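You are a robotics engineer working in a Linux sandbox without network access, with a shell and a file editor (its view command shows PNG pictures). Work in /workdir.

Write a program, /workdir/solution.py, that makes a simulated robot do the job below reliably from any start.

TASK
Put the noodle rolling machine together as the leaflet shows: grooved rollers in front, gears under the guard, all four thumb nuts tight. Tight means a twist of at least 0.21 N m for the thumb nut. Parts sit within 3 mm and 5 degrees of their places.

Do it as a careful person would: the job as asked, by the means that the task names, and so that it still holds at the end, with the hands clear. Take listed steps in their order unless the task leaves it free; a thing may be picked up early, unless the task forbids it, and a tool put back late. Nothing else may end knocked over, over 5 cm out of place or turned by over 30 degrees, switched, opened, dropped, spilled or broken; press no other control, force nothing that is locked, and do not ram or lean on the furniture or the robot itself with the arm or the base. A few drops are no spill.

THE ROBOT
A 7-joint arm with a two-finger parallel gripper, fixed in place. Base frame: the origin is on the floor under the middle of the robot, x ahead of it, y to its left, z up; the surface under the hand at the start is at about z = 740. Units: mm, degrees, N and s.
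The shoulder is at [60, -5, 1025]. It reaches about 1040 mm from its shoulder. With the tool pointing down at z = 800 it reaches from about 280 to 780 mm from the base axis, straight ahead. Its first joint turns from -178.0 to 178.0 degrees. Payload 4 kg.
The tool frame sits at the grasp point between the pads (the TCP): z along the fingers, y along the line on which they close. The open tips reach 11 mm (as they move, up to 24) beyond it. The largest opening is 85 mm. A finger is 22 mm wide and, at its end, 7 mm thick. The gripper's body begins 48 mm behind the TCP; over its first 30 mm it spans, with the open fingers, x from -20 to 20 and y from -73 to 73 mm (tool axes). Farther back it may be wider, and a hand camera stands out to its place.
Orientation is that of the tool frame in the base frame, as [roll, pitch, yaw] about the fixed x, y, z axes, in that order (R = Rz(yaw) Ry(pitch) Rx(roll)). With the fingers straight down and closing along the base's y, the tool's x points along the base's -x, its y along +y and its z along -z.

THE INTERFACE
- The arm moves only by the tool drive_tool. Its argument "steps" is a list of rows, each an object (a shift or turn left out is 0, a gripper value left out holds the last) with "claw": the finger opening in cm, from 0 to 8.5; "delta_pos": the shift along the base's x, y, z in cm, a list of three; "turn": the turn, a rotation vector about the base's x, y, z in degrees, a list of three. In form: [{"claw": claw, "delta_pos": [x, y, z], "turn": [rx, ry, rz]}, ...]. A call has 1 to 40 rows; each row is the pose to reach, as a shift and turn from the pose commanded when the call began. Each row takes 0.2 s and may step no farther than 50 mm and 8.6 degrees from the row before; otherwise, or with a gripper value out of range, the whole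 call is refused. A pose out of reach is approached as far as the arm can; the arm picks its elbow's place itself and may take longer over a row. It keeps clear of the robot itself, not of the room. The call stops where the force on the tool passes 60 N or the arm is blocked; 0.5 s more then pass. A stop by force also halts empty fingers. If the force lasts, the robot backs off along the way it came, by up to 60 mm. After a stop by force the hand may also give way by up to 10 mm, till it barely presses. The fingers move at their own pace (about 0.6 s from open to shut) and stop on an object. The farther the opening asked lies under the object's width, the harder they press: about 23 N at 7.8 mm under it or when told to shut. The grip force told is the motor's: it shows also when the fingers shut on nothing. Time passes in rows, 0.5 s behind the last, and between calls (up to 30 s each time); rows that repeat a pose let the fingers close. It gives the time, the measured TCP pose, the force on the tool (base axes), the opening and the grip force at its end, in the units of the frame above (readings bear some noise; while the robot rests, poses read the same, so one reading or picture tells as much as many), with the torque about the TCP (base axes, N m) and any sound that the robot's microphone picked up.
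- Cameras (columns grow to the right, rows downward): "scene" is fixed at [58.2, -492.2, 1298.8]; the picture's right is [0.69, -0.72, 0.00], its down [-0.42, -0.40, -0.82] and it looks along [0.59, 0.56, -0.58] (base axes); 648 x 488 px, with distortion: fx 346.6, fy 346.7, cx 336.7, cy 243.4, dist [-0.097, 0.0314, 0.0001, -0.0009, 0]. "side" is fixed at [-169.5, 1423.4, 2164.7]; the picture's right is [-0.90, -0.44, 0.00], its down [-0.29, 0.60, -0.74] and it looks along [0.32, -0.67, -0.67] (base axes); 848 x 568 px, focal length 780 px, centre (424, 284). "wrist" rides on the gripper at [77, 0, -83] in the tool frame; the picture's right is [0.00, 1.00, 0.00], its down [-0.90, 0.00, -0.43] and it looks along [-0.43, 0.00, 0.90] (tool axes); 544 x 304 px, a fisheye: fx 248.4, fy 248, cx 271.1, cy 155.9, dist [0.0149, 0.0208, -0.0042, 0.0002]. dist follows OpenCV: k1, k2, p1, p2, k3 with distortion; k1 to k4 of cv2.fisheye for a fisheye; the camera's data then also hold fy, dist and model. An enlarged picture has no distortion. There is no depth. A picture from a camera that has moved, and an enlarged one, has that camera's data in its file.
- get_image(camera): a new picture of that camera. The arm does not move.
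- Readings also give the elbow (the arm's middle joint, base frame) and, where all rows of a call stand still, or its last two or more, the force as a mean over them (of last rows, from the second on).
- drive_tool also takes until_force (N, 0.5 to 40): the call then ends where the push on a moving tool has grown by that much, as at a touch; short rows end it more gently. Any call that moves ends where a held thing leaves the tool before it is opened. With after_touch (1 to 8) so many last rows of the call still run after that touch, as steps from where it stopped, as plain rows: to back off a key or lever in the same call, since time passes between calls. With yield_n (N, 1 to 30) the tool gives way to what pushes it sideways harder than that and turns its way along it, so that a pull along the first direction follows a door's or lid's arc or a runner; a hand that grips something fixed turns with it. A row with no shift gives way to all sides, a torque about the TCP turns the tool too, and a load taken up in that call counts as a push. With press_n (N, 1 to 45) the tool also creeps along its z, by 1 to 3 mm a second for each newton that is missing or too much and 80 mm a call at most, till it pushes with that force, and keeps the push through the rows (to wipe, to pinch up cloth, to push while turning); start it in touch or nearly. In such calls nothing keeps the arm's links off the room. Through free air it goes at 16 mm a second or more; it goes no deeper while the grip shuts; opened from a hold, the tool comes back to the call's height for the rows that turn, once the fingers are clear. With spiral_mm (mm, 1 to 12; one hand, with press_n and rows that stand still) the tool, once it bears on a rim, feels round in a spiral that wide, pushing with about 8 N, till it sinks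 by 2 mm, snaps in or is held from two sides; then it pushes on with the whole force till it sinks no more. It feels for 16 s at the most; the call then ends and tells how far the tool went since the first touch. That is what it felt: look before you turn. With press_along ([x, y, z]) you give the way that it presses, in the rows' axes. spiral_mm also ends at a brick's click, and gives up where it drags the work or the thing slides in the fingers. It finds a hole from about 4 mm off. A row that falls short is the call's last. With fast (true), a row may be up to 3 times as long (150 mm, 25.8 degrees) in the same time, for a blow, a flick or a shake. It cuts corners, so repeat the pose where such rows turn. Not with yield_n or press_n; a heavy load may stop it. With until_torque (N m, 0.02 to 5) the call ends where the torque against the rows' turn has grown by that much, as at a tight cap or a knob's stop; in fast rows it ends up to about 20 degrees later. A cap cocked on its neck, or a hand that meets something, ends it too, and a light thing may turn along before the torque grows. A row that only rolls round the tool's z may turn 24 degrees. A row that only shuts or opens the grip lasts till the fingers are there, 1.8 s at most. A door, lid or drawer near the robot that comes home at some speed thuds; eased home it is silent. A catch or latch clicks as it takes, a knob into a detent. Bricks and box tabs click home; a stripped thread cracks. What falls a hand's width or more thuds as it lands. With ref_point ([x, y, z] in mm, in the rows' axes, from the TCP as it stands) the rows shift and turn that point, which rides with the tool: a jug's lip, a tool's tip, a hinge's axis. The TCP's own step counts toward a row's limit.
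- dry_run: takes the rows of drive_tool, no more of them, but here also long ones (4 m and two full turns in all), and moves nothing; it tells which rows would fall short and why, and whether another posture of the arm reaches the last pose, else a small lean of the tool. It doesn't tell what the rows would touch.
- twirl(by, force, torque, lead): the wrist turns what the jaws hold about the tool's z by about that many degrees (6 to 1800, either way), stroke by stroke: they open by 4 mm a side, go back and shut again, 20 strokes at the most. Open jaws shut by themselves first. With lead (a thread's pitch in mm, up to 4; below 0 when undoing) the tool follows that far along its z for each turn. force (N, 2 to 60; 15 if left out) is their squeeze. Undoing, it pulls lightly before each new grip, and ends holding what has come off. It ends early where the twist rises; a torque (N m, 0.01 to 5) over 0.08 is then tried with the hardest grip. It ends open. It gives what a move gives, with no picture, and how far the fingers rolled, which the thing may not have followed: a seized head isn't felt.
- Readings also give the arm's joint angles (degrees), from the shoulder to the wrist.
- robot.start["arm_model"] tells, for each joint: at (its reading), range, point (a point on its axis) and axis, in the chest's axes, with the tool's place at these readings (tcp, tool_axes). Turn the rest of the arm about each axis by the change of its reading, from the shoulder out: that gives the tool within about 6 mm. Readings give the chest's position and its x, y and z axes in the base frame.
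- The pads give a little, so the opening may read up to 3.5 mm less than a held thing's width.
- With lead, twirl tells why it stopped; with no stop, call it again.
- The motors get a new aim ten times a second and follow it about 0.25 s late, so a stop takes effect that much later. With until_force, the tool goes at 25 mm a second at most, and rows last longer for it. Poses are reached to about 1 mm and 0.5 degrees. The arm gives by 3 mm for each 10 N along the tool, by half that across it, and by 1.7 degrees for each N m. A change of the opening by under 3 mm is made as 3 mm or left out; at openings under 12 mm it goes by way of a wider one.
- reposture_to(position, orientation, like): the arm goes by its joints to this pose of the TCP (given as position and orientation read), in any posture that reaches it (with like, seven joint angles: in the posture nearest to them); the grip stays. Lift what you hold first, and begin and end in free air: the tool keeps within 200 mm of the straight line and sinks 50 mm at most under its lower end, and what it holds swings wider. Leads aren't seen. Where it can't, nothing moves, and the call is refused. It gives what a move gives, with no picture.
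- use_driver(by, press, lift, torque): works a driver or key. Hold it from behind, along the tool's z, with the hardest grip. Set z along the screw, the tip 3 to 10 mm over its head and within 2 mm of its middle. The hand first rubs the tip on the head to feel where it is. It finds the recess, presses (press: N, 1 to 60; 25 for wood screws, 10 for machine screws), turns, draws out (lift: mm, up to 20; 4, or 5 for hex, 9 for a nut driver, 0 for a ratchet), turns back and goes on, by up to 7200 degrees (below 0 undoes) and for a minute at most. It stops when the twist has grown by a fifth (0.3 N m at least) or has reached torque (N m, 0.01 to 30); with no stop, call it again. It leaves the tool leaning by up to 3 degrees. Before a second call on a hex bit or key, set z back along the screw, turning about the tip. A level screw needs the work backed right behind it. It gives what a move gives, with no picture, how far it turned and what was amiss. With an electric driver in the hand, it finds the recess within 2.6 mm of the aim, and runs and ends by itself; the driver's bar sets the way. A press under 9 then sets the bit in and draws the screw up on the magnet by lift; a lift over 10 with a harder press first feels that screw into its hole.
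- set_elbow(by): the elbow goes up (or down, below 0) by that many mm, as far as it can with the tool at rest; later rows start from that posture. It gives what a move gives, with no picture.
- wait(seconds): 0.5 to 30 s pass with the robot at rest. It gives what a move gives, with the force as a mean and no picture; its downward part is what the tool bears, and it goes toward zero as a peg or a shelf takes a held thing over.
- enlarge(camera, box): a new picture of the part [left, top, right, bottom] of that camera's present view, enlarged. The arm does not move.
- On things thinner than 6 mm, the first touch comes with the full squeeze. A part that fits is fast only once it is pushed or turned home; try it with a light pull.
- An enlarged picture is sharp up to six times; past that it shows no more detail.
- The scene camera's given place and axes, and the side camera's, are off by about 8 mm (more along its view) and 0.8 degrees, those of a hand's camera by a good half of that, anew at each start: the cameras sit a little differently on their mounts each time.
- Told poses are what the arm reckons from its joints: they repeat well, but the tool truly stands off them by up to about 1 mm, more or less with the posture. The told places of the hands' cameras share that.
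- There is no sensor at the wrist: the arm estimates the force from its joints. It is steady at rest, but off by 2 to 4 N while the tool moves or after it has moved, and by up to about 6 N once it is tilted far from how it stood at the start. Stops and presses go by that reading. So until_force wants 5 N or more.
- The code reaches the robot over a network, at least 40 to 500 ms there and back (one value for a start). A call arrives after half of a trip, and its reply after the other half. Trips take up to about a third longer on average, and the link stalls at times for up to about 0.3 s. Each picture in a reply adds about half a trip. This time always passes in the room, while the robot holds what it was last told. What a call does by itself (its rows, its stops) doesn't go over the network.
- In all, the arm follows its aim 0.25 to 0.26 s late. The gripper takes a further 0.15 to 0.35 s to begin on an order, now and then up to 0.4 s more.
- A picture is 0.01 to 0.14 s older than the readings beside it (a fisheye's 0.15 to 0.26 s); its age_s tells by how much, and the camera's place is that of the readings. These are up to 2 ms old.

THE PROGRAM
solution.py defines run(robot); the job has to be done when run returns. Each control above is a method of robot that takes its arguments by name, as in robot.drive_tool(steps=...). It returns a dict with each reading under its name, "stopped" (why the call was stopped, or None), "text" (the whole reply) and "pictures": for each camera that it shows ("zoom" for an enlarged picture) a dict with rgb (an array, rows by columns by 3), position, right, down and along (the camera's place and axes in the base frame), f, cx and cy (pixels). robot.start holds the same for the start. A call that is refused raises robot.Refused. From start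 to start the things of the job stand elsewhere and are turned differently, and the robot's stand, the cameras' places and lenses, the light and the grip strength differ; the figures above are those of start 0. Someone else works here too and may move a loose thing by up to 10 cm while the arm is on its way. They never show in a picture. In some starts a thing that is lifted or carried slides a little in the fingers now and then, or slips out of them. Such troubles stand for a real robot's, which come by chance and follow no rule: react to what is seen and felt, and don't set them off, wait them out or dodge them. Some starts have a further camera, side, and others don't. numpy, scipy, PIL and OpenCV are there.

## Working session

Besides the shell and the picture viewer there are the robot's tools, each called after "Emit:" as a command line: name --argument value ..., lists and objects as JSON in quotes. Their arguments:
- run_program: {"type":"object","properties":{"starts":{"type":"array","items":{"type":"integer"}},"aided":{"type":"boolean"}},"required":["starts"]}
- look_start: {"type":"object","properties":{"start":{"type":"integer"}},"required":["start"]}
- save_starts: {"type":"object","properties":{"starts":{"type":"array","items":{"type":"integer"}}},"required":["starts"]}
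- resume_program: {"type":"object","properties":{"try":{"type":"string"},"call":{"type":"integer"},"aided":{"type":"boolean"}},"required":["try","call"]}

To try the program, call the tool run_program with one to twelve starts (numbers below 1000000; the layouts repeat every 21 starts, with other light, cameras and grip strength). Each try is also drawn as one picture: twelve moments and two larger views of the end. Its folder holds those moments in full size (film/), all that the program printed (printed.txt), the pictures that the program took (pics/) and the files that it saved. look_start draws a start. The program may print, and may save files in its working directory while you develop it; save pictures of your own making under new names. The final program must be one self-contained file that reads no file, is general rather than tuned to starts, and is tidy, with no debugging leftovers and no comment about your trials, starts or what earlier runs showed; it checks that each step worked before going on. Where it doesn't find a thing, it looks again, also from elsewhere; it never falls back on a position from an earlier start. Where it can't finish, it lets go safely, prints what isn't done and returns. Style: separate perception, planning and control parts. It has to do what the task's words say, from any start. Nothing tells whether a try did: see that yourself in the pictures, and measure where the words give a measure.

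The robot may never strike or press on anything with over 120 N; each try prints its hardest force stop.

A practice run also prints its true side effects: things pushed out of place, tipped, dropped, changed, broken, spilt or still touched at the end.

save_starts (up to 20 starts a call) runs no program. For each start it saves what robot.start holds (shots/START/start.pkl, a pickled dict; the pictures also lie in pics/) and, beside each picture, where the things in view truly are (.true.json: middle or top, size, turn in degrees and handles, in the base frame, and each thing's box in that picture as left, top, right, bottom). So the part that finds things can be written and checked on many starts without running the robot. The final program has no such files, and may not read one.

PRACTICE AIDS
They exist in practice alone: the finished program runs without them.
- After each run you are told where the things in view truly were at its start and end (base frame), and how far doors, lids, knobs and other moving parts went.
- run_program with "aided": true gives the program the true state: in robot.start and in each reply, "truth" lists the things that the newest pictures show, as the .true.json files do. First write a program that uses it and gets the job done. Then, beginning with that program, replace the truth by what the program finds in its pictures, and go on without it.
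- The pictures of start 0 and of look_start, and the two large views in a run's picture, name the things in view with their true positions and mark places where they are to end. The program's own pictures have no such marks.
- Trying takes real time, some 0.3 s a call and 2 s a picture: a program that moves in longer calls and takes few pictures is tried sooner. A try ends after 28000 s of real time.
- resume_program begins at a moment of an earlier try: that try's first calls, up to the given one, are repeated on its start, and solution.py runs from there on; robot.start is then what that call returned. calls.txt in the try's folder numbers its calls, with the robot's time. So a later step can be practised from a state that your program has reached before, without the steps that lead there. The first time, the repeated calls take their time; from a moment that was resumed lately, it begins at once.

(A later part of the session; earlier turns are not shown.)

```bash
cd /workdir; cat src/h_job.py
```

```text
# ======================================================================================
# Control: the job
# ======================================================================================

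CALIBRATION_VIEWS = [(135, 45, 330), (100, 10, 260), (60, 45, 380), (20, 20, 300), (-20, 0, 380), (-60, 40, 280),
                     (-100, 15, 400), (-135, 45, 320)]
SURVEY_POINTS = [(-110, -450), (230, -450), (230, -150), (-110, -150), (-110, 150), (230, 150), (230, 450), (-110, 450)]
STROKE = 7.5 * 360 / KNURL_RIDGES  # ends between two ridges, so a nut that turned along looks different
MOVES_PER_SEAT = 16


class Job:
    """Looks, picks and places until the machine is together."""

    def __init__(self, robot):
        self.arm = Arm(robot)
        self.camera = HandCamera(self.arm)
        self.scene, self.seats = None, seats_of_leaflet()
        self.held, self.hold = None, None

    # ---- moving through free air ----

    def cloud(self):
        points = hand_cloud(self.arm.opening)
        return np.vstack([points, apply(self.hold, self.held.part.kind.shape.sketch)]) if self.held else points

    def surroundings(self):
        return self.scene.surroundings(*([self.held.part] if self.held else []))

    def check_grip(self):
        if self.held and (self.arm.opening < max(self.held.grasp.width - 6, 0.3) or self.arm.lost_hold):
            self.lose_part("slipped out of the fingers")

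    def lose_part(self, how):
        part, self.held = self.held.part, None
        self.scene.forget(part, apply(self.arm.tool @ self.hold, part.kind.shape.middle))
        raise Setback(f"the {part.kind.name} {how}")

    def must(self, arrived, what):
        self.check_grip()
        if not arrived:
            raise Setback(what)

    def cross(self, goal):
        risk = self.scene.drop_risk if self.held else lambda points: 3 * rise(points[:, 2], BENCH_HEIGHT + 150, BENCH_HEIGHT + 110)
        paths = (plan_path(self.arm.tool, self.arm.roll, goal, self.cloud(), self.surroundings(), risk, lean) for lean in (0, 12))
        path = next(filter(None, paths), None)
        if path is None:
            raise NoPath("no free path")
        self.must(self.arm.follow(path, 30.0 if self.held else 44.0), "stopped on the way")

    def go_home(self):
        self.cross(home_pose(self.arm.tool))
        if self.arm.drift > 15 and not self.arm.reposture():
            self.cross(home_pose(self.arm.tool, lean=65))  # the wrist can turn over only where it is nearly straight
            self.arm.reposture()
            self.cross(home_pose(self.arm.tool))

    def travel(self, goal):
        """Goes to a pose in free air, and raises the elbow, which drifts aside on the way."""
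        held = self.held
        try:
            self.cross(goal)
        except Setback:
            if self.arm.reply["stopped"] or self.held is not held:
                raise
            self.go_home()
            self.cross(goal)
        if self.arm.drift > 15:
            self.arm.raise_elbow()
        if self.arm.drift > 60:
            self.go_home()
            self.cross(goal)

    def withdraw(self, direction, least=0.0):
        goal = way_out(self.arm.tool, direction, self.cloud(), self.surroundings(), least)
        self.must(self.arm.drive(paced(straight(self.arm.tool, goal), 20.0) + [goal]), "stopped while withdrawing")

    # ---- looking ----

    def view_from(self, point, radius, options):
        tool = best_viewpoint(self.camera.mount, point, options, self.cloud(), self.surroundings())
        if tool is None:
            return []
        try:
            self.travel(tool)
        except NoPath:
            return []
        return [self.camera.picture(point, radius)]

    def view_from_above(self, point, radius, distance, side=0, slant=0):
        side += bearing(point - SHOULDER)
        return self.view_from(point, radius, [
            (abs(tilted - slant) / 10 + abs(turned) / 40 + more / 50, distance + more, side + turned, tilted, 18)
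            for tilted in range(-45, 41, 5) for turned in both_ways(30, 60) for more in (0, 100)])

    def far_views(self):
        """Views from the cameras in the room, and then from the hand's, high over several sides."""
        yield from (fixed_view(picture) for name, picture in self.arm.robot.start["pictures"].items() if name != "wrist")
        for side in both_ways(45):
            stances = stances_through([stance_of(self.arm.tool, self.arm.roll), np.r_[480 * heading(side) + 110 * Z, 0, 0, 0]])
            self.arm.follow([self.arm.tool] + [pose_of(stance) for stance in stances])
            yield self.camera.picture(apply(self.arm.tool, 400 * Z), 450)

    def measure_base(self):
        for machine in map(find_base, self.far_views()):
            if machine is not None and self.calibrate_on(machine):
                return
        raise Impasse("the base is nowhere to be seen")

    def calibrate_on(self, machine):
        """Measures the base and the hand camera's place together, from close views; tells whether these show the base."""
        self.scene, middle, views = Scene(machine), apply(machine, (0, -10, 40)), []
        self.go_home()
        for side, slant, distance in CALIBRATION_VIEWS:
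            side += bearing(middle - SHOULDER)
            views += self.view_from(middle, 165, [
                (less / 20 + more / 60 + abs(turned) / 20, distance + more, side + turned, slant - less, 25)
                for less in (0, 10, 20, 30) for more in (0, 50, 100) for turned in both_ways(15)])
        self.camera.gain = bench_gain(views, self.scene.machine)
        for view in views:
            view.gain = self.camera.gain
        for spread in (10, 4):
            found = calibrate(views, self.scene.machine, spread)
            if found is None:
                return False
            self.scene.machine, correction = found
            self.camera.mount = self.camera.mount @ correction
            for view in views:
                view.pose = view.pose @ correction
        return True

    def survey(self, side=0, fallen=False):
        """Looks over the whole bench, and gives the parts that are newly found."""
        views = []
        for x, y in SURVEY_POINTS:
            views += self.view_from_above(apply(self.scene.bench, (x, y, 0)), 275, 540, side)
        if self.scene.leaflet is None:
            self.scene.chart(views)
        self.scene.prune(views)
        found = self.scene.find_flat(views, (self.scene.bench, *self.scene.limits), fallen, 0.35 if fallen else 0.45)
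        dump('survey', views, self.scene.bodies())  # DEV
        note('survey: missing', [(k.name, self.scene.missing(k)) for k in PARTS if self.scene.missing(k)])  # DEV
        return found

    def review(self, point):
        """Looks round a point of the bench from two sides."""
        area = self.scene.area_round(point, 170)
        views = [view for side in (-60, 60) for view in self.view_from_above(place_of(area[0]), 200, 380, side, 15)]
        self.scene.prune(views)
        dump('review', views, self.scene.bodies())  # DEV
        self.examine(self.scene.find_flat(views, area, fallen=True, least=0.55))
        self.examine(self.scene.find_perched(views, area))
        note('  review', point, 'missing', [(k.name, self.scene.missing(k)) for k in PARTS if self.scene.missing(k)])  # DEV

    def examine(self, parts):
        """Looks closely, from all sides, at those of some newly found parts that aren't beyond doubt."""
        for part in parts:
            if part.perched or part.merit < 0.82:
                radius = part.kind.shape.radius
                views = [view for side, slant in ((-85, 25), (0, 10), (85, 25), (0, -25))
                         for view in self.view_from_above(part.middle, radius + 30, 170 + 1.5 * radius, side, slant)]
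                dump('examine', views, self.scene.bodies())  # DEV
                if views:
                    self.scene.reconsider(part, views)

    def look_for(self, kind):
        """Searches for a part round the place where one was lost, and everywhere if there is no other."""
        point = self.scene.last_seen.get(kind)
        if point is not None:
            for side in range(0, 360, 90):
                if not self.scene.loose(kind):
                    self.review(point + 200 * heading(side))
        for side, fallen in ((0, False), (60, True)):
            if not self.scene.loose(kind):
                self.examine(self.survey(side, fallen))
        if not self.scene.loose(kind):
            raise Impasse(f"a {kind.name} is nowhere to be seen")

    def observe(self, part):
        """Measures a loose part anew from where the hand is."""
        kind, others = part.kind, self.scene.bodies(part)
        view = self.camera.picture(part.middle, kind.shape.radius + 12)
        if view.shows(skin_in_sight(kind.shape, part.pose, view.eye, 40)[0], others).mean() < 0.3:
            return
        turns = twins(kind.shape)[:2 if kind is GUARD and kind.rank(part.pose) == 0 else 1]
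        guesses = [dataclasses.replace(part, pose=part.pose @ spin) for spin in turns]
        merit, seen = max(((refit(guess, [view], others), guess) for guess in guesses), key=lambda item: item[0])
        note('  see', part.kind.name, '%.2f' % merit, untwist(inverse(part.pose) @ seen.pose))  # DEV
        dump('see', [view], [seen.body], others)  # DEV
        if merit < 0.5:
            self.scene.misses.append(part.pose)
            self.scene.forget(part, part.middle)
            raise Setback(f"the {kind.name} isn't where it was")
        if kind is NUT:
            seen.pose = seen.pose @ turn(Z, -untwist(inverse(part.pose) @ seen.pose)[5])
        turned, part.pose = gap(part.pose, seen.pose)[1], seen.pose
        if turned > 15:
            raise Setback(f"the {kind.name} lies otherwise than it seemed")

    def measure_hold(self):
        """Measures how the held part sits in the fingers, where it may have slid."""
        shape, tool = self.held.part.kind.shape, self.arm.tool
        view = self.camera.picture(apply(tool @ self.hold, shape.middle), shape.radius + 10)
        pose, merit = fit_in_hand(self.held.part.kind, tool @ self.hold, view, tool)
        note('  hold %.2f' % merit, untwist(inverse(tool) @ pose @ inverse(self.hold)), 'width', self.arm.opening, 'F', self.arm.force)  # DEV
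        dump('hold', [view], [(shape, pose)])  # DEV
        self.check_grip()
        if merit > 0.5:
            self.hold = inverse(tool) @ pose
            slid, turned = gap(self.held.grasp.tool, inverse(self.hold))
            if slid > 20 or turned > 15:
                self.give_up_move()
                raise Setback(f"the {self.held.part.kind.name} has slid far in the fingers")
        return merit > 0.5

    def give_up_move(self):
        """Makes the move under way one that only lays the held part down."""
        self.held = Planner(self.scene, self.held.part).lay_down(Grasp(inverse(self.hold), self.held.grasp.width, 0.0))

    def machine_near(self, seat):
        """The machine's frame as the hand camera shows it round a seat."""
        scene, target = self.scene, place_of(self.scene.machine @ seat.pose)
        hidden_by = [(self.held.part.kind.shape, self.arm.tool @ self.hold)]
        hidden_by += [part.body for part in scene.loose() if part is not self.held.part]
        if seat.guide is None:
            view = self.camera.picture((target + place_of(scene.machine)) / 2 + 20 * Z, 150)
            machine = scene.local_correction(view, target, hidden_by) @ scene.machine
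            dump('machine', [view], [(s, machine @ inverse(scene.machine) @ p) for s, p in scene.assembly()])  # DEV
        else:
            guide = seat.guide.part
            view = self.camera.picture(target + 15 * Z, 70)
            pivot = shift(*target) @ turn(Z, bearing(scene.machine[:3, 0]))
            spread = (0.7, 2.0 if guide.kind is DRIVE else 0.7, 0.3, 0.03, 0.03, 0.2)
            pose = fine_fit([guide.body], [view], pivot, spread, hidden_by + scene.assembly(guide),
                            reaches=(8, 6, 4, 3, 2.5)) @ guide.pose
            dump('machine', [view], [(guide.kind.shape, pose)])  # DEV
            machine = pose @ inverse(seat.guide.nominal(scene.machine, pose))
        note('  machine', untwist(inverse(scene.machine @ shift(*place_of(seat.pose))) @ machine @ shift(*place_of(seat.pose))))  # DEV
        return machine

    def seen_seated(self, seat, without=None, least=0.45, sides=(None, -60, 60)):
        """The pose of the part in a seat, as seen from the first side that shows it (None: from here); None if none does."""
        shape, others = seat.kind.shape, self.scene.bodies(without)
        middle = apply(self.scene.machine @ seat.pose, shape.middle)
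        for side in sides:
            views = ([self.camera.picture(middle, shape.radius + 25)] if side is None else
                     self.view_from_above(middle, shape.radius + 25, 150 + 1.5 * shape.radius, side, 25))
            pose, merit = fit_in_seat(seat, self.scene.machine, views, others) if views else (None, 0)
            if merit > least:
                return pose
        return None

    # ---- handling ----

    def pick(self, move):
        arm, part, grasp = self.arm, move.part, move.grasp
        arm.set_opening(move.opening)
        tool = grasp.on(part.pose)
        self.travel(way_out(tool, -tool[:3, 2], self.cloud(), self.surroundings(), 80))
        self.observe(part)
        tool = grasp.on(part.pose)
        reached = arm.line(tool @ shift(z=-45), 20.0)
        if reached and move.opening < grasp.width + 7:
            arm.aim(tool @ shift(z=-12), tip_reach(move.opening) * Z)
        reached = reached and (arm.slide(place_of(tool) - place_of(arm.tool), 5.0, until_force=8) or gap(arm.tool, tool)[0] < 3)
        note('  at grasp', untwist(inverse(tool) @ arm.tool), arm.reply['stopped'])  # DEV
        if reached:
            arm.set_opening(0)
            note('  closed', arm.opening, arm.reply['gripper_force'], untwist(inverse(tool) @ arm.tool), arm.force)  # DEV
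        excess, askew = arm.opening - grasp.width, 0.6 * abs(grasp.skew)
        if not reached or not -min(5, grasp.width - 0.3) < excess < 2 + askew:
            arm.set_opening(move.opening)
            self.withdraw(-tool[:3, 2], 80)
            self.scene.forget(part, part.middle)
            raise Setback(f"the grasp on the {part.kind.name} failed")
        if grasp.skew:
            jammed = dataclasses.replace(grasp, skew=grasp.skew * rise(excess, 0, askew))
            part.pose = tool @ inverse(jammed.on(part.pose)) @ part.pose
        miss = place_of(inverse(arm.tool) @ tool) * [1, 0, 1]
        self.held, self.hold = move, shift(*miss) @ inverse(tool) @ part.pose
        self.withdraw(way_up(part, tool, arm.opening, self.scene.obstacles(part)), 20)

    def release(self, opening):
        self.held.part.pose, self.held = self.arm.tool @ self.hold, None
        self.arm.set_opening(opening)

    def push_along(self, way, goal, beyond, speed, force):
        """Slides along a way to so far beyond a pose, or till it is blocked; gives what is left to that pose."""
        def left():
            return (place_of(goal) - place_of(self.arm.tool)) @ way

        if left() + beyond > 0.3:
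            self.arm.slide((left() + beyond) * way, speed, until_force=force)
        note('    push left %.1f' % left(), 'off', (inverse(goal) @ self.arm.tool)[:3, 3], 'F', self.arm.force, self.arm.reply['stopped'])  # DEV
        self.check_grip()
        return left()

    def set_down(self, goal):
        arm = self.arm
        self.travel(way_out(goal @ inverse(self.hold), Z, self.cloud(), self.surroundings(), 30))
        self.measure_hold()
        tool = goal @ inverse(self.hold)
        if arm.line(moved(tool, 10 * Z), 15.0, until_force=8):
            self.push_along(-Z, tool, 3.0, 1.5, 6)
        self.check_grip()
        part = self.held.part
        part.perched &= goal is part.pose
        self.release(arm.opening + self.held.margin)
        part.pose = goal if part.perched else settled(part.kind, goal, self.scene.bench)
        self.withdraw(-arm.tool[:3, 2], 80)
        self.observe(part)

    def enter(self, move):
        """Brings the held part into its seat as far as the hand takes it; gives the tool's pose for that."""
        arm, seat = self.arm, move.seat
        way = self.scene.machine[:3, :3] @ seat.way
        before = moved(move.goal @ inverse(self.hold), -(seat.travel + 10) * way)
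        self.travel(way_out(before, Z, self.cloud(), self.surroundings()))
        self.must(self.measure_hold(), f"the {seat.name} isn't seen well in the fingers")
        goal = self.machine_near(seat) @ inverse(self.scene.machine) @ move.goal
        tool = goal @ inverse(self.hold)
        if abs(way[2]) < 0.5:
            self.must(arm.line(moved(tool, -(seat.travel + 10) * way), 15.0), "stopped before the seat")
        arm.aim(moved(tool, -(seat.travel + 3) * way), place_of(self.hold))
        note('  aimed', untwist(inverse(moved(goal, -(seat.travel + 3) * way)) @ arm.tool @ self.hold))  # DEV
        axis = self.scene.machine[:3, 1]
        for nudge in ((0, 0, 8), (0, 1.2, 8), (1.2, 0.5, 8), (-1.2, 0.5, 8)):
            if seat.kind is GUARD:  # its foot is too far from the fingers to be felt in
                arm.aim(moved(tool, self.scene.machine[:3, :3] @ nudge), place_of(self.hold))
            left = self.push_along(way, tool, seat.press, 1.5, 7)
            if left < (7 if seat.kind in ROLLERS else 2.5):
                return tool
            if seat.kind is not GUARD:
                arm.feel_in(way)
                note('    felt', [l for l in arm.reply['text'].splitlines() if 'went' in l or 'stopped' in l])  # DEV
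            if seat.kind in ROLLERS:  # the slots don't hold it along its axis
                arm.slide((place_of(tool) - place_of(arm.tool)) @ axis * axis, 1.5, until_force=7)
        arm.slide((place_of(tool) - place_of(arm.tool)) @ way * way - (seat.travel + 10) * way, 6.0)
        self.must(False, f"the {seat.name} doesn't go in")

    def tighten(self, nut):
        """Screws a thumb nut down to a pose, until the hardest grip slips on it three times without turning it."""
        arm, angles, lead = self.arm, [], STROKE / 360 * THREAD_PITCH
        start = pose_of(np.r_[place_of(nut) + (4.5 + tip_reach(29)) * Z - SHOULDER, 0, 0, STROKE / 2])
        if lean_of(arm.tool) > 3 or gap(arm.tool, start)[0] > 25:
            self.withdraw(-arm.tool[:3, 2], 40)
            arm.set_opening(40)
            self.travel(moved(start, 40 * Z))
        else:
            arm.spin(stance_of(arm.tool, arm.roll)[5] - STROKE / 2, 40)
        for stroke in range(24):
            if stroke == 0 or max(gap(arm.tool, start)) > 1.2:
                arm.line(start, 12.0)
            turned = arm.spin(STROKE, 0, lead)
            note('    stroke', stroke, apply(inverse(self.scene.machine), place_of(arm.tool)), 'w', arm.opening, 'F', arm.force, arm.reply['torque'], arm.reply['stopped'], arm.reply['joint angles'])  # DEV
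            if not turned or abs(arm.opening - 28.5) > 3:
                arm.set_opening(40)
                return False
            arm.spin(-STROKE, 40, -lead)
            if stroke >= 10:
                angles.append(knurl_angle(self.camera.picture(apply(nut, NUT.shape.middle), 22), nut))
                note('    knurl %.1f' % angles[-1])  # DEV
            if len(angles) >= 4 and np.abs(wrap(np.diff(angles[-4:]) * KNURL_RIDGES)).max() < 4 * KNURL_RIDGES:
                return True
        return False

    def come_down(self, place, closing, opening):
        """Lowers the upright tool to a place, its fingers closing along a line; gives that pose."""
        tool = min((frame(place, np.cross(s * closing, -Z), s * closing, -Z) for s in SIGNS), key=lambda pose: Posture(pose).strain())
        self.arm.set_opening(opening)
        self.travel(way_out(tool, Z, hand_cloud(opening), self.surroundings(), 40))
        self.arm.aim(moved(tool, 10 * Z), np.zeros(3))
        self.arm.slide(-10 * Z, 3.0, until_force=8)
        return tool

    def slide_home(self, part, goal):
        """Pinches the wheel or a roller at its very top, where the fingers clear the machine, and slides it along its axis."""
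        arm, axis = self.arm, self.scene.machine[:3, 1]
        closing, width, height = (axis, 16, 36.5) if part.kind is WHEEL else (np.cross(axis, Z), 32, -2)
        rest = (place_of(goal) - place_of(part.pose)) @ axis
        tool = self.come_down(place_of(part.pose) + (height + tip_reach(width)) * Z, closing, width + 9)
        arm.set_opening(0)
        note('  home', arm.opening, rest, untwist(inverse(tool) @ arm.tool), arm.force)  # DEV
        for _ in range(2):
            self.push_along(np.sign(rest) * axis, moved(tool, rest * axis), 0.3, 1.5, 7)
        arm.set_opening(width + 5)
        self.withdraw(Z, 60)

    def square_table(self, goal):
        """Pushes on the feed table's rear edge with both fingers, which turns it square on its post."""
        back, left = self.scene.machine[:3, :2].T
        tool = self.come_down(place_of(goal) + (26 + 11 + 10) * back + (41 + tip_reach(76)) * Z, left, 76)
        self.push_along(-back, moved(tool, -10 * back), 0.8, 1.5, 6)
        self.arm.slide(8 * back, 4.0)
        self.withdraw(Z, 80)

    def ease_upright(self, goal):
        """Lets the guard, which leans on the inner finger, down along that finger's tip; falling upright, it would skid."""
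        arm = self.arm
        inner = -np.sign(arm.tool[:3, 1] @ goal[:3, 0])
        tip = np.array([0, inner * arm.opening / 2, tip_reach(arm.opening)])
        tool = turn(goal[:3, 1], 16) @ arm.tool
        end = apply(goal, (-15.5, apply(inverse(goal) @ arm.tool, tip)[1], 90))
        arm.line(moved(tool, end - apply(tool, tip)), 3.0, until_force=6)
        note('  eased', apply(inverse(goal) @ arm.tool, tip), arm.force, arm.reply['stopped'])  # DEV
        arm.slide(12 * Z, 2.0)

    def install(self, move):
        arm, seat, part, machine = self.arm, move.seat, move.part, self.scene.machine
        tool = self.enter(move)
        if seat.kind is GUARD:
            tool = moved(tool, -3.3 * machine[:3, 1])  # snug against the rail
            arm.aim(tool, place_of(self.hold))
            self.push_along(-Z, tool, 2.7, 1.0, 5)
        self.release(move.grasp.width + {FEED_TABLE: 5, GUARD: 6}.get(seat.kind, min(move.margin, 8)))
        nominal = self.place_in(seat, part)
        if seat.kind is NUT:
            return self.fasten(seat, part)
        if seat.kind is GUARD:
            self.ease_upright(nominal)
        if seat.kind is WHEEL:
            self.withdraw(-arm.tool[:3, 2], 30)
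            self.slide_home(part, nominal)
            part.pose = nominal
        else:
            part.pose = nominal
            self.withdraw(-arm.tool[:3, 2], 60)
        self.confirm(seat, part)

    def fasten(self, seat, nut):
        """Makes tight a nut that sits on its stud."""
        nut.pose = shift(*nut.pose[:2, 3], (self.scene.machine @ seat.pose)[2, 3])
        tight = any(self.tighten(nut.pose) for _ in range(2))
        self.withdraw(Z, 60)
        if not tight:
            self.scene.forget(nut, nut.middle)
            raise Setback(f"the {seat.name} doesn't get tight")
        self.confirm(seat, nut)

    def place_in(self, seat, part):
        """Where a part that sits in a seat belongs."""
        return self.scene.machine @ seat.nominal(self.scene.machine, part.pose)

    def sits_right(self, seat, part):
        distance, angle = gap(self.place_in(seat, part), part.pose)
        return distance < 3 and (angle < 5 or seat.kind is NUT)

    def adjust(self, seat, part):
        """Sets right a seated part that is out along its axis or turned on its post; tells whether it was."""
        place = self.place_in(seat, part)
        if seat.kind in (WHEEL, *ROLLERS) and abs((inverse(place) @ part.pose)[0, 3]) > 1.3:
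            self.slide_home(part, place)
        elif seat.kind is FEED_TABLE and gap(place, part.pose)[1] > 2:
            self.square_table(place)
        else:
            return False
        return True

    def confirm(self, seat, part):
        """Checks that a part is in its seat, and adjusts it there."""
        for tries_left in (2, 1, 0):
            pose = self.seen_seated(seat, part)
            if pose is None:
                self.scene.forget(part, part.middle)
                raise Setback(f"the {seat.name} isn't seen in its place")
            part.pose = pose
            if not (tries_left and self.adjust(seat, part)):
                break
        if not self.sits_right(seat, part):
            raise Setback(f"the {seat.name} is out of its place")
        seat.part, part.fitted = part, True

    # ---- the job as a whole ----

    def recover(self, seat):
        """Looks for what was lost: in the seat, if it was lost over that, and round about."""
        scene = self.scene
        while scene.unreviewed and any(map(scene.missing, PARTS)):
            point = scene.unreviewed.pop()
            over_seat = np.linalg.norm((point - place_of(scene.machine @ seat.pose))[:2]) < 40
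            pose = self.seen_seated(seat, least=0.7) if over_seat and scene.missing(seat.kind) and seat.kind is not NUT else None
            if pose is not None:
                scene.parts.append(Thing(seat.kind, pose))
                return self.confirm(seat, scene.parts[-1])
            self.review(point)
        scene.unreviewed = []
        for nut in scene.loose(NUT) if seat.kind is NUT else []:
            offset = inverse(scene.machine @ seat.pose) @ nut.pose
            if np.linalg.norm(offset[:2, 3]) < 4 and offset[2, 3] < 9.5 and offset[2, 2] > 0.9:
                return self.fasten(seat, nut)

    def advance(self, seat):
        """Carries out one move toward filling a seat."""
        if self.held is None:
            self.recover(seat)
            if seat.part is not None:
                return
            self.look_for(seat.kind)
            move = plan_rescue(self.scene, self.seats) or plan_move(self.scene, seat, self.seats)
            if move is None:
                raise Impasse(f"no way is found to fetch the {seat.name}")
            note(seat.name, '<-', move.part.kind.name, move.part.middle, 'seat' if move.seat else 'bench', 'w', move.grasp.width, move.opening, 'lean %.0f' % lean_of(move.part.pose @ move.grasp.tool), 'skew', move.grasp.skew, 't', self.arm.reply['time_s'])  # DEV
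            self.pick(move)
        if self.held.attempts >= 2:
            self.give_up_move()
        self.held.attempts += 1
        if self.held.seat:
            self.install(self.held)
        else:
            self.set_down(self.held.goal)

    def fill(self, seat):
        for _ in range(MOVES_PER_SEAT):
            try:
                self.advance(seat)
            except Setback as setback:
                print(f"Trying again: {setback}.")
                note('SETBACK', setback)  # DEV
                self.get_clear()
            if seat.part is not None:
                return
        raise Impasse(f"the {seat.name} couldn't be fitted")

    def check_shaft(self):
        """Looks again at the drive roller and the wheel, which may push each other along, until both are in place."""
        seats = [seat for seat in self.seats if seat.kind in (DRIVE, WHEEL)]
        for tries_left in (3, 2, 1, 0):
            adjusted = False
            for seat in seats:
                pose = self.seen_seated(seat, seat.part, sides=(0, -60, 60))
                if pose is not None:
                    seat.part.pose = pose
                    adjusted |= bool(tries_left) and self.adjust(seat, seat.part)
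            if not adjusted:
                return

    def get_clear(self):
        """Takes the hand out of a tight place."""
        with contextlib.suppress(Setback):
            self.withdraw(Z if self.held else -self.arm.tool[:3, 2], 20)

    def lower_and_let_go(self):
        """Lowers the held part where it is, and opens the fingers only once it rests on something."""
        arm = self.arm
        for _ in range(4):
            arm.slide((BENCH_HEIGHT - arm.tool[2, 3]) * Z, 5.0, until_force=6)
            body = self.held.part.kind.shape, arm.tool @ self.hold
            if clearance(*body, self.scene.obstacles(self.held.part), 10) < 10:
                return self.release(arm.opening + self.held.margin)

    def finish(self):
        """Puts back what the hand still holds, and takes the hand away."""
        with contextlib.suppress(Setback, self.arm.robot.Refused):
            if self.held:
                self.give_up_move()
                self.set_down(self.held.goal)
        with contextlib.suppress(Setback, self.arm.robot.Refused):
            if self.held:
                self.lower_and_let_go()
            if self.scene and not self.held:
                self.get_clear()
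                self.cross(home_pose(self.arm.tool))
        if self.held:
            print(f"The {self.held.part.kind.name} is still in the hand; it would fall from here.")


def run(robot):
    job = Job(robot)
    try:
        job.measure_base()
        job.survey()
        for seat in job.seats:
            job.fill(seat)
        job.check_shaft()
    except (Impasse, Setback, robot.Refused) as reason:
        print(f"Stopped: {reason}.")
    job.finish()
    left = [seat.name for seat in job.seats if seat.part is None or not job.sits_right(seat, seat.part)]
    print("Not in place: " + ", ".join(left) + "." if left else "The machine is together.")
```

Emit:
run_program --starts '[61,62,63,64,65,66,67,68]'

```text
start 61: the program ran to its end; ended at 1503 s after 587 calls; force stops 0; side effects: none; picture: runs/049_start61/film.png
truly, at the start (base frame, mm): side frame middle [697.0, -2.0, 787.0], turned 128.0 degrees; clamp bar middle [420.0, 175.0, 746.0], turned -12.0 degrees; side frame middle [709.0, -98.0, 787.0], turned -85.0 degrees; clamp bar middle [401.0, -177.0, 746.0], turned 176.0 degrees; grooved roller middle [466.0, 502.0, 764.0], turned -88.0 degrees; grooved roller middle [528.0, 504.0, 764.0], turned -88.0 degrees; smooth roller middle [590.0, 506.0, 764.0], turned -88.0 degrees; drive roller middle [651.0, 523.0, 764.0], turned -88.0 degrees; bearing block middle [488.0, 364.0, 751.0], turned -85.0 degrees; bearing block middle [481.0, 293.0, 751.0], turned -12.0 degrees; bearing block middle [449.0, -318.0, 751.0], turned 165.0 degrees; bearing block middle [648.0, -290.0, 751.0], turned -37.0 degrees; gear guard middle [632.0, -181.0, 786.0], turned -82.0 degrees; feed table middle [737.0, 571.0, 771.0], turned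 -97.0 degrees; hand wheel middle [966.0, 426.0, 782.0], turned -121.0 degrees; thumb nut middle [539.0, -115.0, 747.0], turned -84.0 degrees
truly, at the end (base frame, mm): side frame middle [600.0, 279.0, 801.0], turned 90.0 degrees; clamp bar middle [601.0, 279.0, 854.0], turned -90.0 degrees; side frame middle [600.0, 121.0, 801.0], turned -90.0 degrees; clamp bar middle [599.0, 121.0, 854.0], turned 90.0 degrees; grooved roller middle [569.0, 196.0, 788.0], turned -90.0 degrees; grooved roller middle [570.0, 196.0, 819.0], turned -90.0 degrees; smooth roller middle [630.0, 196.0, 788.0], turned -90.0 degrees; drive roller middle [629.0, 211.0, 819.0], turned -90.0 degrees; bearing block middle [570.0, 278.0, 836.0], turned -90.0 degrees; bearing block middle [629.0, 121.0, 836.0], turned -90.0 degrees; bearing block middle [570.0, 122.0, 836.0], turned 89.0 degrees; bearing block middle [629.0, 278.0, 836.0], turned -90.0 degrees; gear guard middle [600.0, 90.0, 800.0], turned -90.0 degrees; feed table middle [677.0, 200.0, 785.0], turned 89.0 degrees; hand wheel middle [966.0, 426.0, 782.0], turned -121.0 degrees; thumb nut middle [666.0, 279.0, 868.0], turned 9.0 degrees
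Stopped: no way is found to fetch the hand wheel.
Not in place: hand wheel.

start 62: the program ran to its end; ended at 649 s after 277 calls; force stops 0; side effects: none; picture: runs/049_start62/film.png
truly, at the start (base frame, mm): side frame middle [650.0, 42.0, 787.0], turned -56.0 degrees; clamp bar middle [355.0, 16.0, 746.0], turned 0.0 degrees; side frame middle [655.0, -97.0, 787.0], turned -81.0 degrees; clamp bar middle [405.0, -11.0, 746.0], turned 3.0 degrees; grooved roller middle [421.0, 488.0, 764.0], turned -90.0 degrees; grooved roller middle [483.0, 487.0, 764.0], turned -90.0 degrees; smooth roller middle [545.0, 487.0, 764.0], turned -90.0 degrees; drive roller middle [607.0, 502.0, 764.0], turned -90.0 degrees; bearing block middle [638.0, 352.0, 751.0], turned 80.0 degrees; bearing block middle [545.0, -218.0, 751.0], turned -68.0 degrees; bearing block middle [624.0, -225.0, 751.0], turned 21.0 degrees; bearing block middle [494.0, -312.0, 751.0], turned 69.0 degrees; gear guard middle [611.0, -168.0, 786.0], turned 93.0 degrees; feed table middle [733.0, 567.0, 771.0], turned -123.0 degrees; hand wheel middle [535.0, 310.0, 782.0], turned 101.0 degrees; thumb nut middle [460.0, -56.0, 747.0], turned -108.0 degrees
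truly, at the end (base frame, mm): side frame middle [550.0, 121.0, 801.0], turned -90.0 degrees; clamp bar middle [355.0, 16.0, 746.0], turned 0.0 degrees; side frame middle [550.0, 279.0, 801.0], turned -90.0 degrees; clamp bar middle [405.0, -11.0, 746.0], turned 3.0 degrees; grooved roller middle [520.0, 197.0, 820.0], turned -90.0 degrees; grooved roller middle [519.0, 197.0, 788.0], turned -90.0 degrees; smooth roller middle [580.0, 196.0, 788.0], turned -90.0 degrees; drive roller middle [580.0, 212.0, 820.0], turned -90.0 degrees; bearing block middle [519.0, 120.0, 836.0], turned -90.0 degrees; bearing block middle [579.0, 279.0, 836.0], turned -90.0 degrees; bearing block middle [519.0, 280.0, 836.0], turned 90.0 degrees; bearing block middle [552.0, 90.0, 767.0], turned 146.0 degrees; gear guard middle [611.0, -168.0, 786.0], turned 93.0 degrees; feed table middle [733.0, 567.0, 771.0], turned -123.0 degrees; hand wheel middle [734.0, -235.0, 782.0], turned 120.0 degrees; thumb nut middle [460.0, -56.0, 747.0], turned -108.0 degrees
Trying again: the hand wheel isn't where it was.
Trying again: the bearing block slipped out of the fingers.
Trying again: the bearing block slipped out of the fingers.
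Stopped: no way is found to fetch the rear right block.
Not in place: rear right block, left bar, right bar, front left nut, rear left nut, front right nut, rear right nut, feed table, gear guard, hand wheel.

start 63: the program ran to its end; ended at 1578 s after 700 calls; force stops 0; side effects: none; picture: runs/049_start63/film.png
truly, at the start (base frame, mm): side frame middle [635.0, -28.0, 787.0], turned -11.0 degrees; clamp bar middle [347.0, 63.0, 746.0], turned -21.0 degrees; side frame middle [646.0, -184.0, 787.0], turned 87.0 degrees; clamp bar middle [461.0, -146.0, 746.0], turned 86.0 degrees; grooved roller middle [346.0, 389.0, 764.0], turned -107.0 degrees; grooved roller middle [405.0, 370.0, 764.0], turned -107.0 degrees; smooth roller middle [464.0, 352.0, 764.0], turned -107.0 degrees; drive roller middle [528.0, 348.0, 764.0], turned -107.0 degrees; bearing block middle [373.0, -408.0, 751.0], turned 129.0 degrees; bearing block middle [464.0, -305.0, 751.0], turned -123.0 degrees; bearing block middle [314.0, -76.0, 751.0], turned -69.0 degrees; bearing block middle [598.0, -304.0, 751.0], turned -157.0 degrees; gear guard middle [566.0, -238.0, 786.0], turned -90.0 degrees; feed table middle [747.0, 487.0, 771.0], turned -39.0 degrees; hand wheel middle [852.0, 386.0, 782.0], turned -55.0 degrees; thumb nut middle [314.0, -213.0, 747.0], turned -48.0 degrees
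truly, at the end (base frame, mm): side frame middle [500.0, 22.0, 801.0], turned -90.0 degrees; clamp bar middle [499.0, 22.0, 854.0], turned -90.0 degrees; side frame middle [500.0, 179.0, 801.0], turned 90.0 degrees; clamp bar middle [499.0, 179.0, 854.0], turned 90.0 degrees; grooved roller middle [470.0, 96.0, 819.0], turned -90.0 degrees; grooved roller middle [470.0, 96.0, 788.0], turned -90.0 degrees; smooth roller middle [530.0, 96.0, 788.0], turned -90.0 degrees; drive roller middle [530.0, 111.0, 819.0], turned -90.0 degrees; bearing block middle [470.0, 22.0, 836.0], turned 90.0 degrees; bearing block middle [470.0, 179.0, 836.0], turned -90.0 degrees; bearing block middle [530.0, 21.0, 836.0], turned -90.0 degrees; bearing block middle [530.0, 178.0, 836.0], turned -90.0 degrees; gear guard middle [499.0, -10.0, 800.0], turned -90.0 degrees; feed table middle [577.0, 101.0, 785.0], turned 90.0 degrees; hand wheel middle [531.0, 222.0, 819.0], turned -90.0 degrees; thumb nut middle [566.0, 21.0, 868.0], turned 43.0 degrees
Trying again: the smooth roller slipped out of the fingers.
Trying again: the grasp on the thumb nut failed.
Trying again: the hand wheel isn't where it was.
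Trying again: the hand wheel isn't where it was.
The machine is together.

start 64: the program ran to its end; ended at 1473 s after 630 calls; force stops 0; side effects: none; picture: runs/049_start64/film.png
truly, at the start (base frame, mm): side frame middle [527.0, -191.0, 787.0], turned -97.0 degrees; clamp bar middle [355.0, -255.0, 746.0], turned 0.0 degrees; side frame middle [651.0, -256.0, 787.0], turned -94.0 degrees; clamp bar middle [397.0, -236.0, 746.0], turned -6.0 degrees; grooved roller middle [352.0, 271.0, 764.0], turned -70.0 degrees; grooved roller middle [410.0, 292.0, 764.0], turned -70.0 degrees; smooth roller middle [468.0, 312.0, 764.0], turned -70.0 degrees; drive roller middle [522.0, 348.0, 764.0], turned -70.0 degrees; bearing block middle [317.0, -276.0, 751.0], turned 175.0 degrees; bearing block middle [614.0, -425.0, 751.0], turned 16.0 degrees; bearing block middle [461.0, -443.0, 751.0], turned 168.0 degrees; bearing block middle [641.0, -74.0, 751.0], turned 147.0 degrees; gear guard middle [769.0, -354.0, 786.0], turned -67.0 degrees; feed table middle [630.0, 389.0, 771.0], turned -92.0 degrees; hand wheel middle [854.0, 370.0, 782.0], turned -72.0 degrees; thumb nut middle [473.0, -357.0, 747.0], turned -63.0 degrees
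truly, at the end (base frame, mm): side frame middle [500.0, -79.0, 801.0], turned -90.0 degrees; clamp bar middle [500.0, -79.0, 854.0], turned 90.0 degrees; side frame middle [500.0, 79.0, 801.0], turned -90.0 degrees; clamp bar middle [501.0, 79.0, 854.0], turned 90.0 degrees; grooved roller middle [471.0, -3.0, 819.0], turned -90.0 degrees; grooved roller middle [470.0, -4.0, 788.0], turned -90.0 degrees; smooth roller middle [531.0, -4.0, 788.0], turned -90.0 degrees; drive roller middle [530.0, 12.0, 819.0], turned -90.0 degrees; bearing block middle [530.0, -79.0, 836.0], turned 90.0 degrees; bearing block middle [470.0, -79.0, 836.0], turned 90.0 degrees; bearing block middle [530.0, 80.0, 836.0], turned -90.0 degrees; bearing block middle [470.0, 79.0, 836.0], turned 91.0 degrees; gear guard middle [501.0, -110.0, 800.0], turned -90.0 degrees; feed table middle [578.0, 1.0, 785.0], turned 90.0 degrees; hand wheel middle [530.0, 124.0, 819.0], turned -90.0 degrees; thumb nut middle [566.0, 79.0, 868.0], turned 24.0 degrees
The machine is together.

start 65: the program ran to its end; ended at 1677 s after 674 calls; force stops 0; side effects: none; picture: runs/049_start65/film.png
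truly, at the start (base frame, mm): side frame middle [677.0, -87.0, 787.0], turned -91.0 degrees; clamp bar middle [450.0, -25.0, 746.0], turned -2.0 degrees; side frame middle [668.0, -142.0, 787.0], turned -92.0 degrees; clamp bar middle [529.0, -106.0, 746.0], turned -155.0 degrees; grooved roller middle [429.0, 464.0, 764.0], turned -87.0 degrees; grooved roller middle [491.0, 467.0, 764.0], turned -87.0 degrees; smooth roller middle [553.0, 470.0, 764.0], turned -87.0 degrees; drive roller middle [614.0, 488.0, 764.0], turned -87.0 degrees; bearing block middle [441.0, -165.0, 751.0], turned -87.0 degrees; bearing block middle [472.0, 134.0, 751.0], turned -20.0 degrees; bearing block middle [772.0, -229.0, 751.0], turned -52.0 degrees; bearing block middle [738.0, 70.0, 751.0], turned -87.0 degrees; gear guard middle [615.0, -295.0, 786.0], turned 109.0 degrees; feed table middle [867.0, 519.0, 771.0], turned 6.0 degrees; hand wheel middle [767.0, 453.0, 754.0], turned -86.0 degrees; thumb nut middle [445.0, -225.0, 747.0], turned -120.0 degrees
truly, at the end (base frame, mm): side frame middle [600.0, 71.0, 801.0], turned -90.0 degrees; clamp bar middle [601.0, 71.0, 854.0], turned 90.0 degrees; side frame middle [600.0, 229.0, 801.0], turned -90.0 degrees; clamp bar middle [600.0, 229.0, 854.0], turned -90.0 degrees; grooved roller middle [570.0, 145.0, 788.0], turned -90.0 degrees; grooved roller middle [570.0, 146.0, 819.0], turned -90.0 degrees; smooth roller middle [630.0, 146.0, 788.0], turned -90.0 degrees; drive roller middle [630.0, 162.0, 820.0], turned -90.0 degrees; bearing block middle [630.0, 229.0, 837.0], turned -90.0 degrees; bearing block middle [570.0, 230.0, 836.0], turned 90.0 degrees; bearing block middle [570.0, 70.0, 836.0], turned -90.0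 degrees; bearing block middle [631.0, 70.0, 837.0], turned -90.0 degrees; gear guard middle [599.0, 40.0, 800.0], turned -90.0 degrees; feed table middle [677.0, 151.0, 785.0], turned 89.0 degrees; hand wheel middle [629.0, 273.0, 819.0], turned -90.0 degrees; thumb nut middle [666.0, 71.0, 868.0], turned -28.0 degrees
Trying again: the grasp on the feed table failed.
The machine is together.

start 66: the program ran to its end; ended at 1420 s after 616 calls; force stops 0; side effects: none; picture: runs/049_start66/film.png
truly, at the start (base frame, mm): side frame middle [515.0, -100.0, 787.0], turned 55.0 degrees; clamp bar middle [347.0, -250.0, 746.0], turned -175.0 degrees; side frame middle [700.0, -151.0, 787.0], turned -78.0 degrees; clamp bar middle [401.0, 98.0, 746.0], turned 20.0 degrees; grooved roller middle [405.0, 435.0, 764.0], turned -96.0 degrees; grooved roller middle [466.0, 429.0, 764.0], turned -96.0 degrees; smooth roller middle [528.0, 423.0, 764.0], turned -96.0 degrees; drive roller middle [591.0, 432.0, 764.0], turned -96.0 degrees; bearing block middle [512.0, -280.0, 751.0], turned 130.0 degrees; bearing block middle [779.0, -236.0, 751.0], turned 67.0 degrees; bearing block middle [380.0, -34.0, 751.0], turned 122.0 degrees; bearing block middle [562.0, -389.0, 751.0], turned 155.0 degrees; gear guard middle [610.0, -221.0, 786.0], turned -90.0 degrees; feed table middle [806.0, 492.0, 771.0], turned 13.0 degrees; hand wheel middle [395.0, 291.0, 782.0], turned 4.0 degrees; thumb nut middle [398.0, -232.0, 747.0], turned -100.0 degrees
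truly, at the end (base frame, mm): side frame middle [550.0, 229.0, 801.0], turned 90.0 degrees; clamp bar middle [549.0, 229.0, 854.0], turned -90.0 degrees; side frame middle [550.0, 71.0, 801.0], turned -90.0 degrees; clamp bar middle [549.0, 72.0, 854.0], turned 90.0 degrees; grooved roller middle [520.0, 146.0, 788.0], turned -90.0 degrees; grooved roller middle [521.0, 147.0, 819.0], turned -90.0 degrees; smooth roller middle [581.0, 147.0, 788.0], turned -90.0 degrees; drive roller middle [580.0, 161.0, 819.0], turned -90.0 degrees; bearing block middle [580.0, 228.0, 836.0], turned 90.0 degrees; bearing block middle [580.0, 70.0, 836.0], turned 90.0 degrees; bearing block middle [521.0, 71.0, 836.0], turned 91.0 degrees; bearing block middle [519.0, 228.0, 836.0], turned 90.0 degrees; gear guard middle [550.0, 40.0, 800.0], turned -90.0 degrees; feed table middle [627.0, 150.0, 785.0], turned -90.0 degrees; hand wheel middle [580.0, 272.0, 819.0], turned -90.0 degrees; thumb nut middle [484.0, 71.0, 868.0], turned -10.0 degrees
The machine is together.

start 67: the program ran to its end; ended at 2095 s after 834 calls; force stops 0; side effects: none; picture: runs/049_start67/film.png
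truly, at the start (base frame, mm): side frame middle [541.0, 345.0, 787.0], turned -36.0 degrees; clamp bar middle [391.0, 246.0, 746.0], turned -137.0 degrees; side frame middle [621.0, 341.0, 787.0], turned -45.0 degrees; clamp bar middle [452.0, 261.0, 746.0], turned 49.0 degrees; grooved roller middle [25.0, 598.0, 764.0], turned -44.0 degrees; grooved roller middle [67.0, 643.0, 764.0], turned -44.0 degrees; smooth roller middle [110.0, 688.0, 764.0], turned -44.0 degrees; drive roller middle [142.0, 743.0, 764.0], turned -44.0 degrees; bearing block middle [644.0, 214.0, 751.0], turned 54.0 degrees; bearing block middle [627.0, 271.0, 751.0], turned -5.0 degrees; bearing block middle [462.0, 570.0, 751.0], turned 117.0 degrees; bearing block middle [351.0, 222.0, 751.0], turned -11.0 degrees; gear guard middle [718.0, 292.0, 786.0], turned -170.0 degrees; feed table middle [233.0, 866.0, 771.0], turned -160.0 degrees; hand wheel middle [420.0, 611.0, 782.0], turned -126.0 degrees; thumb nut middle [484.0, 166.0, 747.0], turned -50.0 degrees
truly, at the end (base frame, mm): side frame middle [409.0, 439.0, 801.0], turned -45.0 degrees; clamp bar middle [409.0, 440.0, 854.0], turned -45.0 degrees; side frame middle [298.0, 551.0, 801.0], turned -45.0 degrees; clamp bar middle [298.0, 551.0, 854.0], turned 135.0 degrees; grooved roller middle [335.0, 471.0, 788.0], turned -45.0 degrees; grooved roller middle [335.0, 470.0, 819.0], turned -45.0 degrees; smooth roller middle [378.0, 513.0, 788.0], turned -45.0 degrees; drive roller middle [367.0, 525.0, 819.0], turned -45.0 degrees; bearing block middle [276.0, 530.0, 836.0], turned 135.0 degrees; bearing block middle [431.0, 460.0, 836.0], turned -45.0 degrees; bearing block middle [387.0, 418.0, 836.0], turned 135.0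 degrees; bearing block middle [320.0, 572.0, 836.0], turned -46.0 degrees; gear guard middle [432.0, 417.0, 800.0], turned -45.0 degrees; feed table middle [408.0, 549.0, 785.0], turned -45.0 degrees; hand wheel middle [289.0, 603.0, 819.0], turned -45.0 degrees; thumb nut middle [363.0, 392.0, 868.0], turned 92.0 degrees
Trying again: the bearing block slipped out of the fingers.
Trying again: the bearing block slipped out of the fingers.
Trying again: the bearing block isn't where it was.
Trying again: the clamp bar slipped out of the fingers.
Trying again: the thumb nut slipped out of the fingers.
Trying again: the thumb nut isn't where it was.
Trying again: the feed table slipped out of the fingers.
The machine is together.

start 68: the program ran to its end; ended at 1622 s after 612 calls; force stops 0; side effects: none; picture: runs/049_start68/film.png
truly, at the start (base frame, mm): side frame middle [679.0, -291.0, 787.0], turned -57.0 degrees; clamp bar middle [414.0, -169.0, 746.0], turned 157.0 degrees; side frame middle [459.0, -413.0, 787.0], turned -142.0 degrees; clamp bar middle [290.0, -309.0, 746.0], turned -16.0 degrees; grooved roller middle [646.0, 111.0, 764.0], turned -136.0 degrees; grooved roller middle [688.0, 66.0, 764.0], turned -136.0 degrees; smooth roller middle [731.0, 21.0, 764.0], turned -136.0 degrees; drive roller middle [785.0, -13.0, 764.0], turned -136.0 degrees; bearing block middle [394.0, -651.0, 751.0], turned -95.0 degrees; bearing block middle [486.0, -89.0, 751.0], turned 42.0 degrees; bearing block middle [437.0, -304.0, 751.0], turned -127.0 degrees; bearing block middle [367.0, -341.0, 751.0], turned 23.0 degrees; gear guard middle [437.0, -556.0, 786.0], turned -122.0 degrees; feed table middle [965.0, -164.0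, 771.0], turned -40.0 degrees; hand wheel middle [809.0, -127.0, 786.0], turned -127.0 degrees; thumb nut middle [192.0, -382.0, 747.0], turned -155.0 degrees
truly, at the end (base frame, mm): side frame middle [510.0, -269.0, 801.0], turned -135.0 degrees; clamp bar middle [509.0, -268.0, 854.0], turned -135.0 degrees; side frame middle [621.0, -157.0, 801.0], turned -135.0 degrees; clamp bar middle [622.0, -156.0, 854.0], turned -135.0 degrees; grooved roller middle [541.0, -195.0, 819.0], turned -135.0 degrees; grooved roller middle [541.0, -194.0, 788.0], turned -135.0 degrees; smooth roller middle [584.0, -236.0, 788.0], turned -135.0 degrees; drive roller middle [595.0, -226.0, 819.0], turned -135.0 degrees; bearing block middle [488.0, -248.0, 836.0], turned 45.0 degrees; bearing block middle [642.0, -178.0, 836.0], turned 45.0 degrees; bearing block middle [531.0, -290.0, 836.0], turned -135.0 degrees; bearing block middle [600.0, -136.0, 836.0], turned 45.0 degrees; gear guard middle [489.0, -290.0, 800.0], turned -135.0 degrees; feed table middle [620.0, -267.0, 785.0], turned 46.0 degrees; hand wheel middle [673.0, -146.0, 819.0], turned -134.0 degrees; thumb nut middle [556.0, -315.0, 868.0], turned -107.0 degrees
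The machine is together.
```

```bash
cd /workdir; ls runs/049_start62 runs/049_start62/film; ls runs/049_start62/pics | tail -30; tail -60 runs/049_start62/calls.txt | cut -c1-200
```

```text
runs/049_start62:
calls.txt
film
film.png
pics
printed.txt
solution.py

runs/049_start62/film:
00_0s.png
01_24s.png
02_52s.png
03_107s.png
04_141s.png
05_180s.png
06_212s.png
07_265s.png
08_328s.png
09_413s.png
10_536s.png
11_649s.png
247_zoom.json
247_zoom.png
256_zoom.json
256_zoom.png
259_zoom.json
259_zoom.png
263_zoom.json
263_zoom.png
266_zoom.json
266_zoom.png
269_zoom.json
269_zoom.png
272_zoom.json
272_zoom.png
277_zoom.json
277_zoom.png
283_zoom.json
283_zoom.png
284_zoom.json
284_zoom.png
294_zoom.json
294_zoom.png
298_zoom.json
298_zoom.png
306_zoom.json
306_zoom.png
307_zoom.json
307_zoom.png
316_zoom.json
316_zoom.png
218 470.6 s drive_tool
219 470.6 s enlarge
220 475.3 s drive_tool
221 476.7 s set_elbow
222 476.7 s enlarge
223 489.2 s drive_tool
224 490.5 s set_elbow
225 490.6 s enlarge
226 496.3 s drive_tool
227 497.4 s set_elbow
228 497.5 s enlarge
229 500.2 s drive_tool
230 501.4 s set_elbow
231 501.5 s enlarge
232 504.7 s drive_tool
233 506.1 s set_elbow
234 506.1 s enlarge
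235 536.4 s drive_tool
236 540.3 s drive_tool
237 541.6 s set_elbow
238 541.6 s enlarge
239 543.7 s drive_tool
240 546.3 s drive_tool
241 547.9 s drive_tool
242 550.0 s drive_tool
243 554.9 s drive_tool
244 555.0 s enlarge
245 555.1 s enlarge
246 558.5 s drive_tool
247 559.5 s drive_tool
248 560.5 s drive_tool
249 561.4 s drive_tool
250 562.4 s drive_tool
251 566.0 s drive_tool
252 567.3 s drive_tool
253 568.9 s drive_tool
254 569.0 s enlarge
255 585.5 s drive_tool
256 591.8 s drive_tool
257 593.0 s set_elbow
258 593.0 s enlarge
259 594.9 s drive_tool
260 597.7 s drive_tool
261 599.5 s drive_tool
262 601.5 s drive_tool
263 608.0 s drive_tool
264 608.9 s set_elbow
265 608.9 s enlarge
266 609.1 s enlarge
267 612.5 s drive_tool
268 613.4 s drive_tool
269 614.4 s drive_tool
270 615.4 s drive_tool
271 616.3 s drive_tool
272 619.9 s drive_tool
273 621.3 s drive_tool
274 622.8 s drive_tool
275 622.9 s enlarge
276 646.6 s drive_tool
277 649.2 s drive_tool
```

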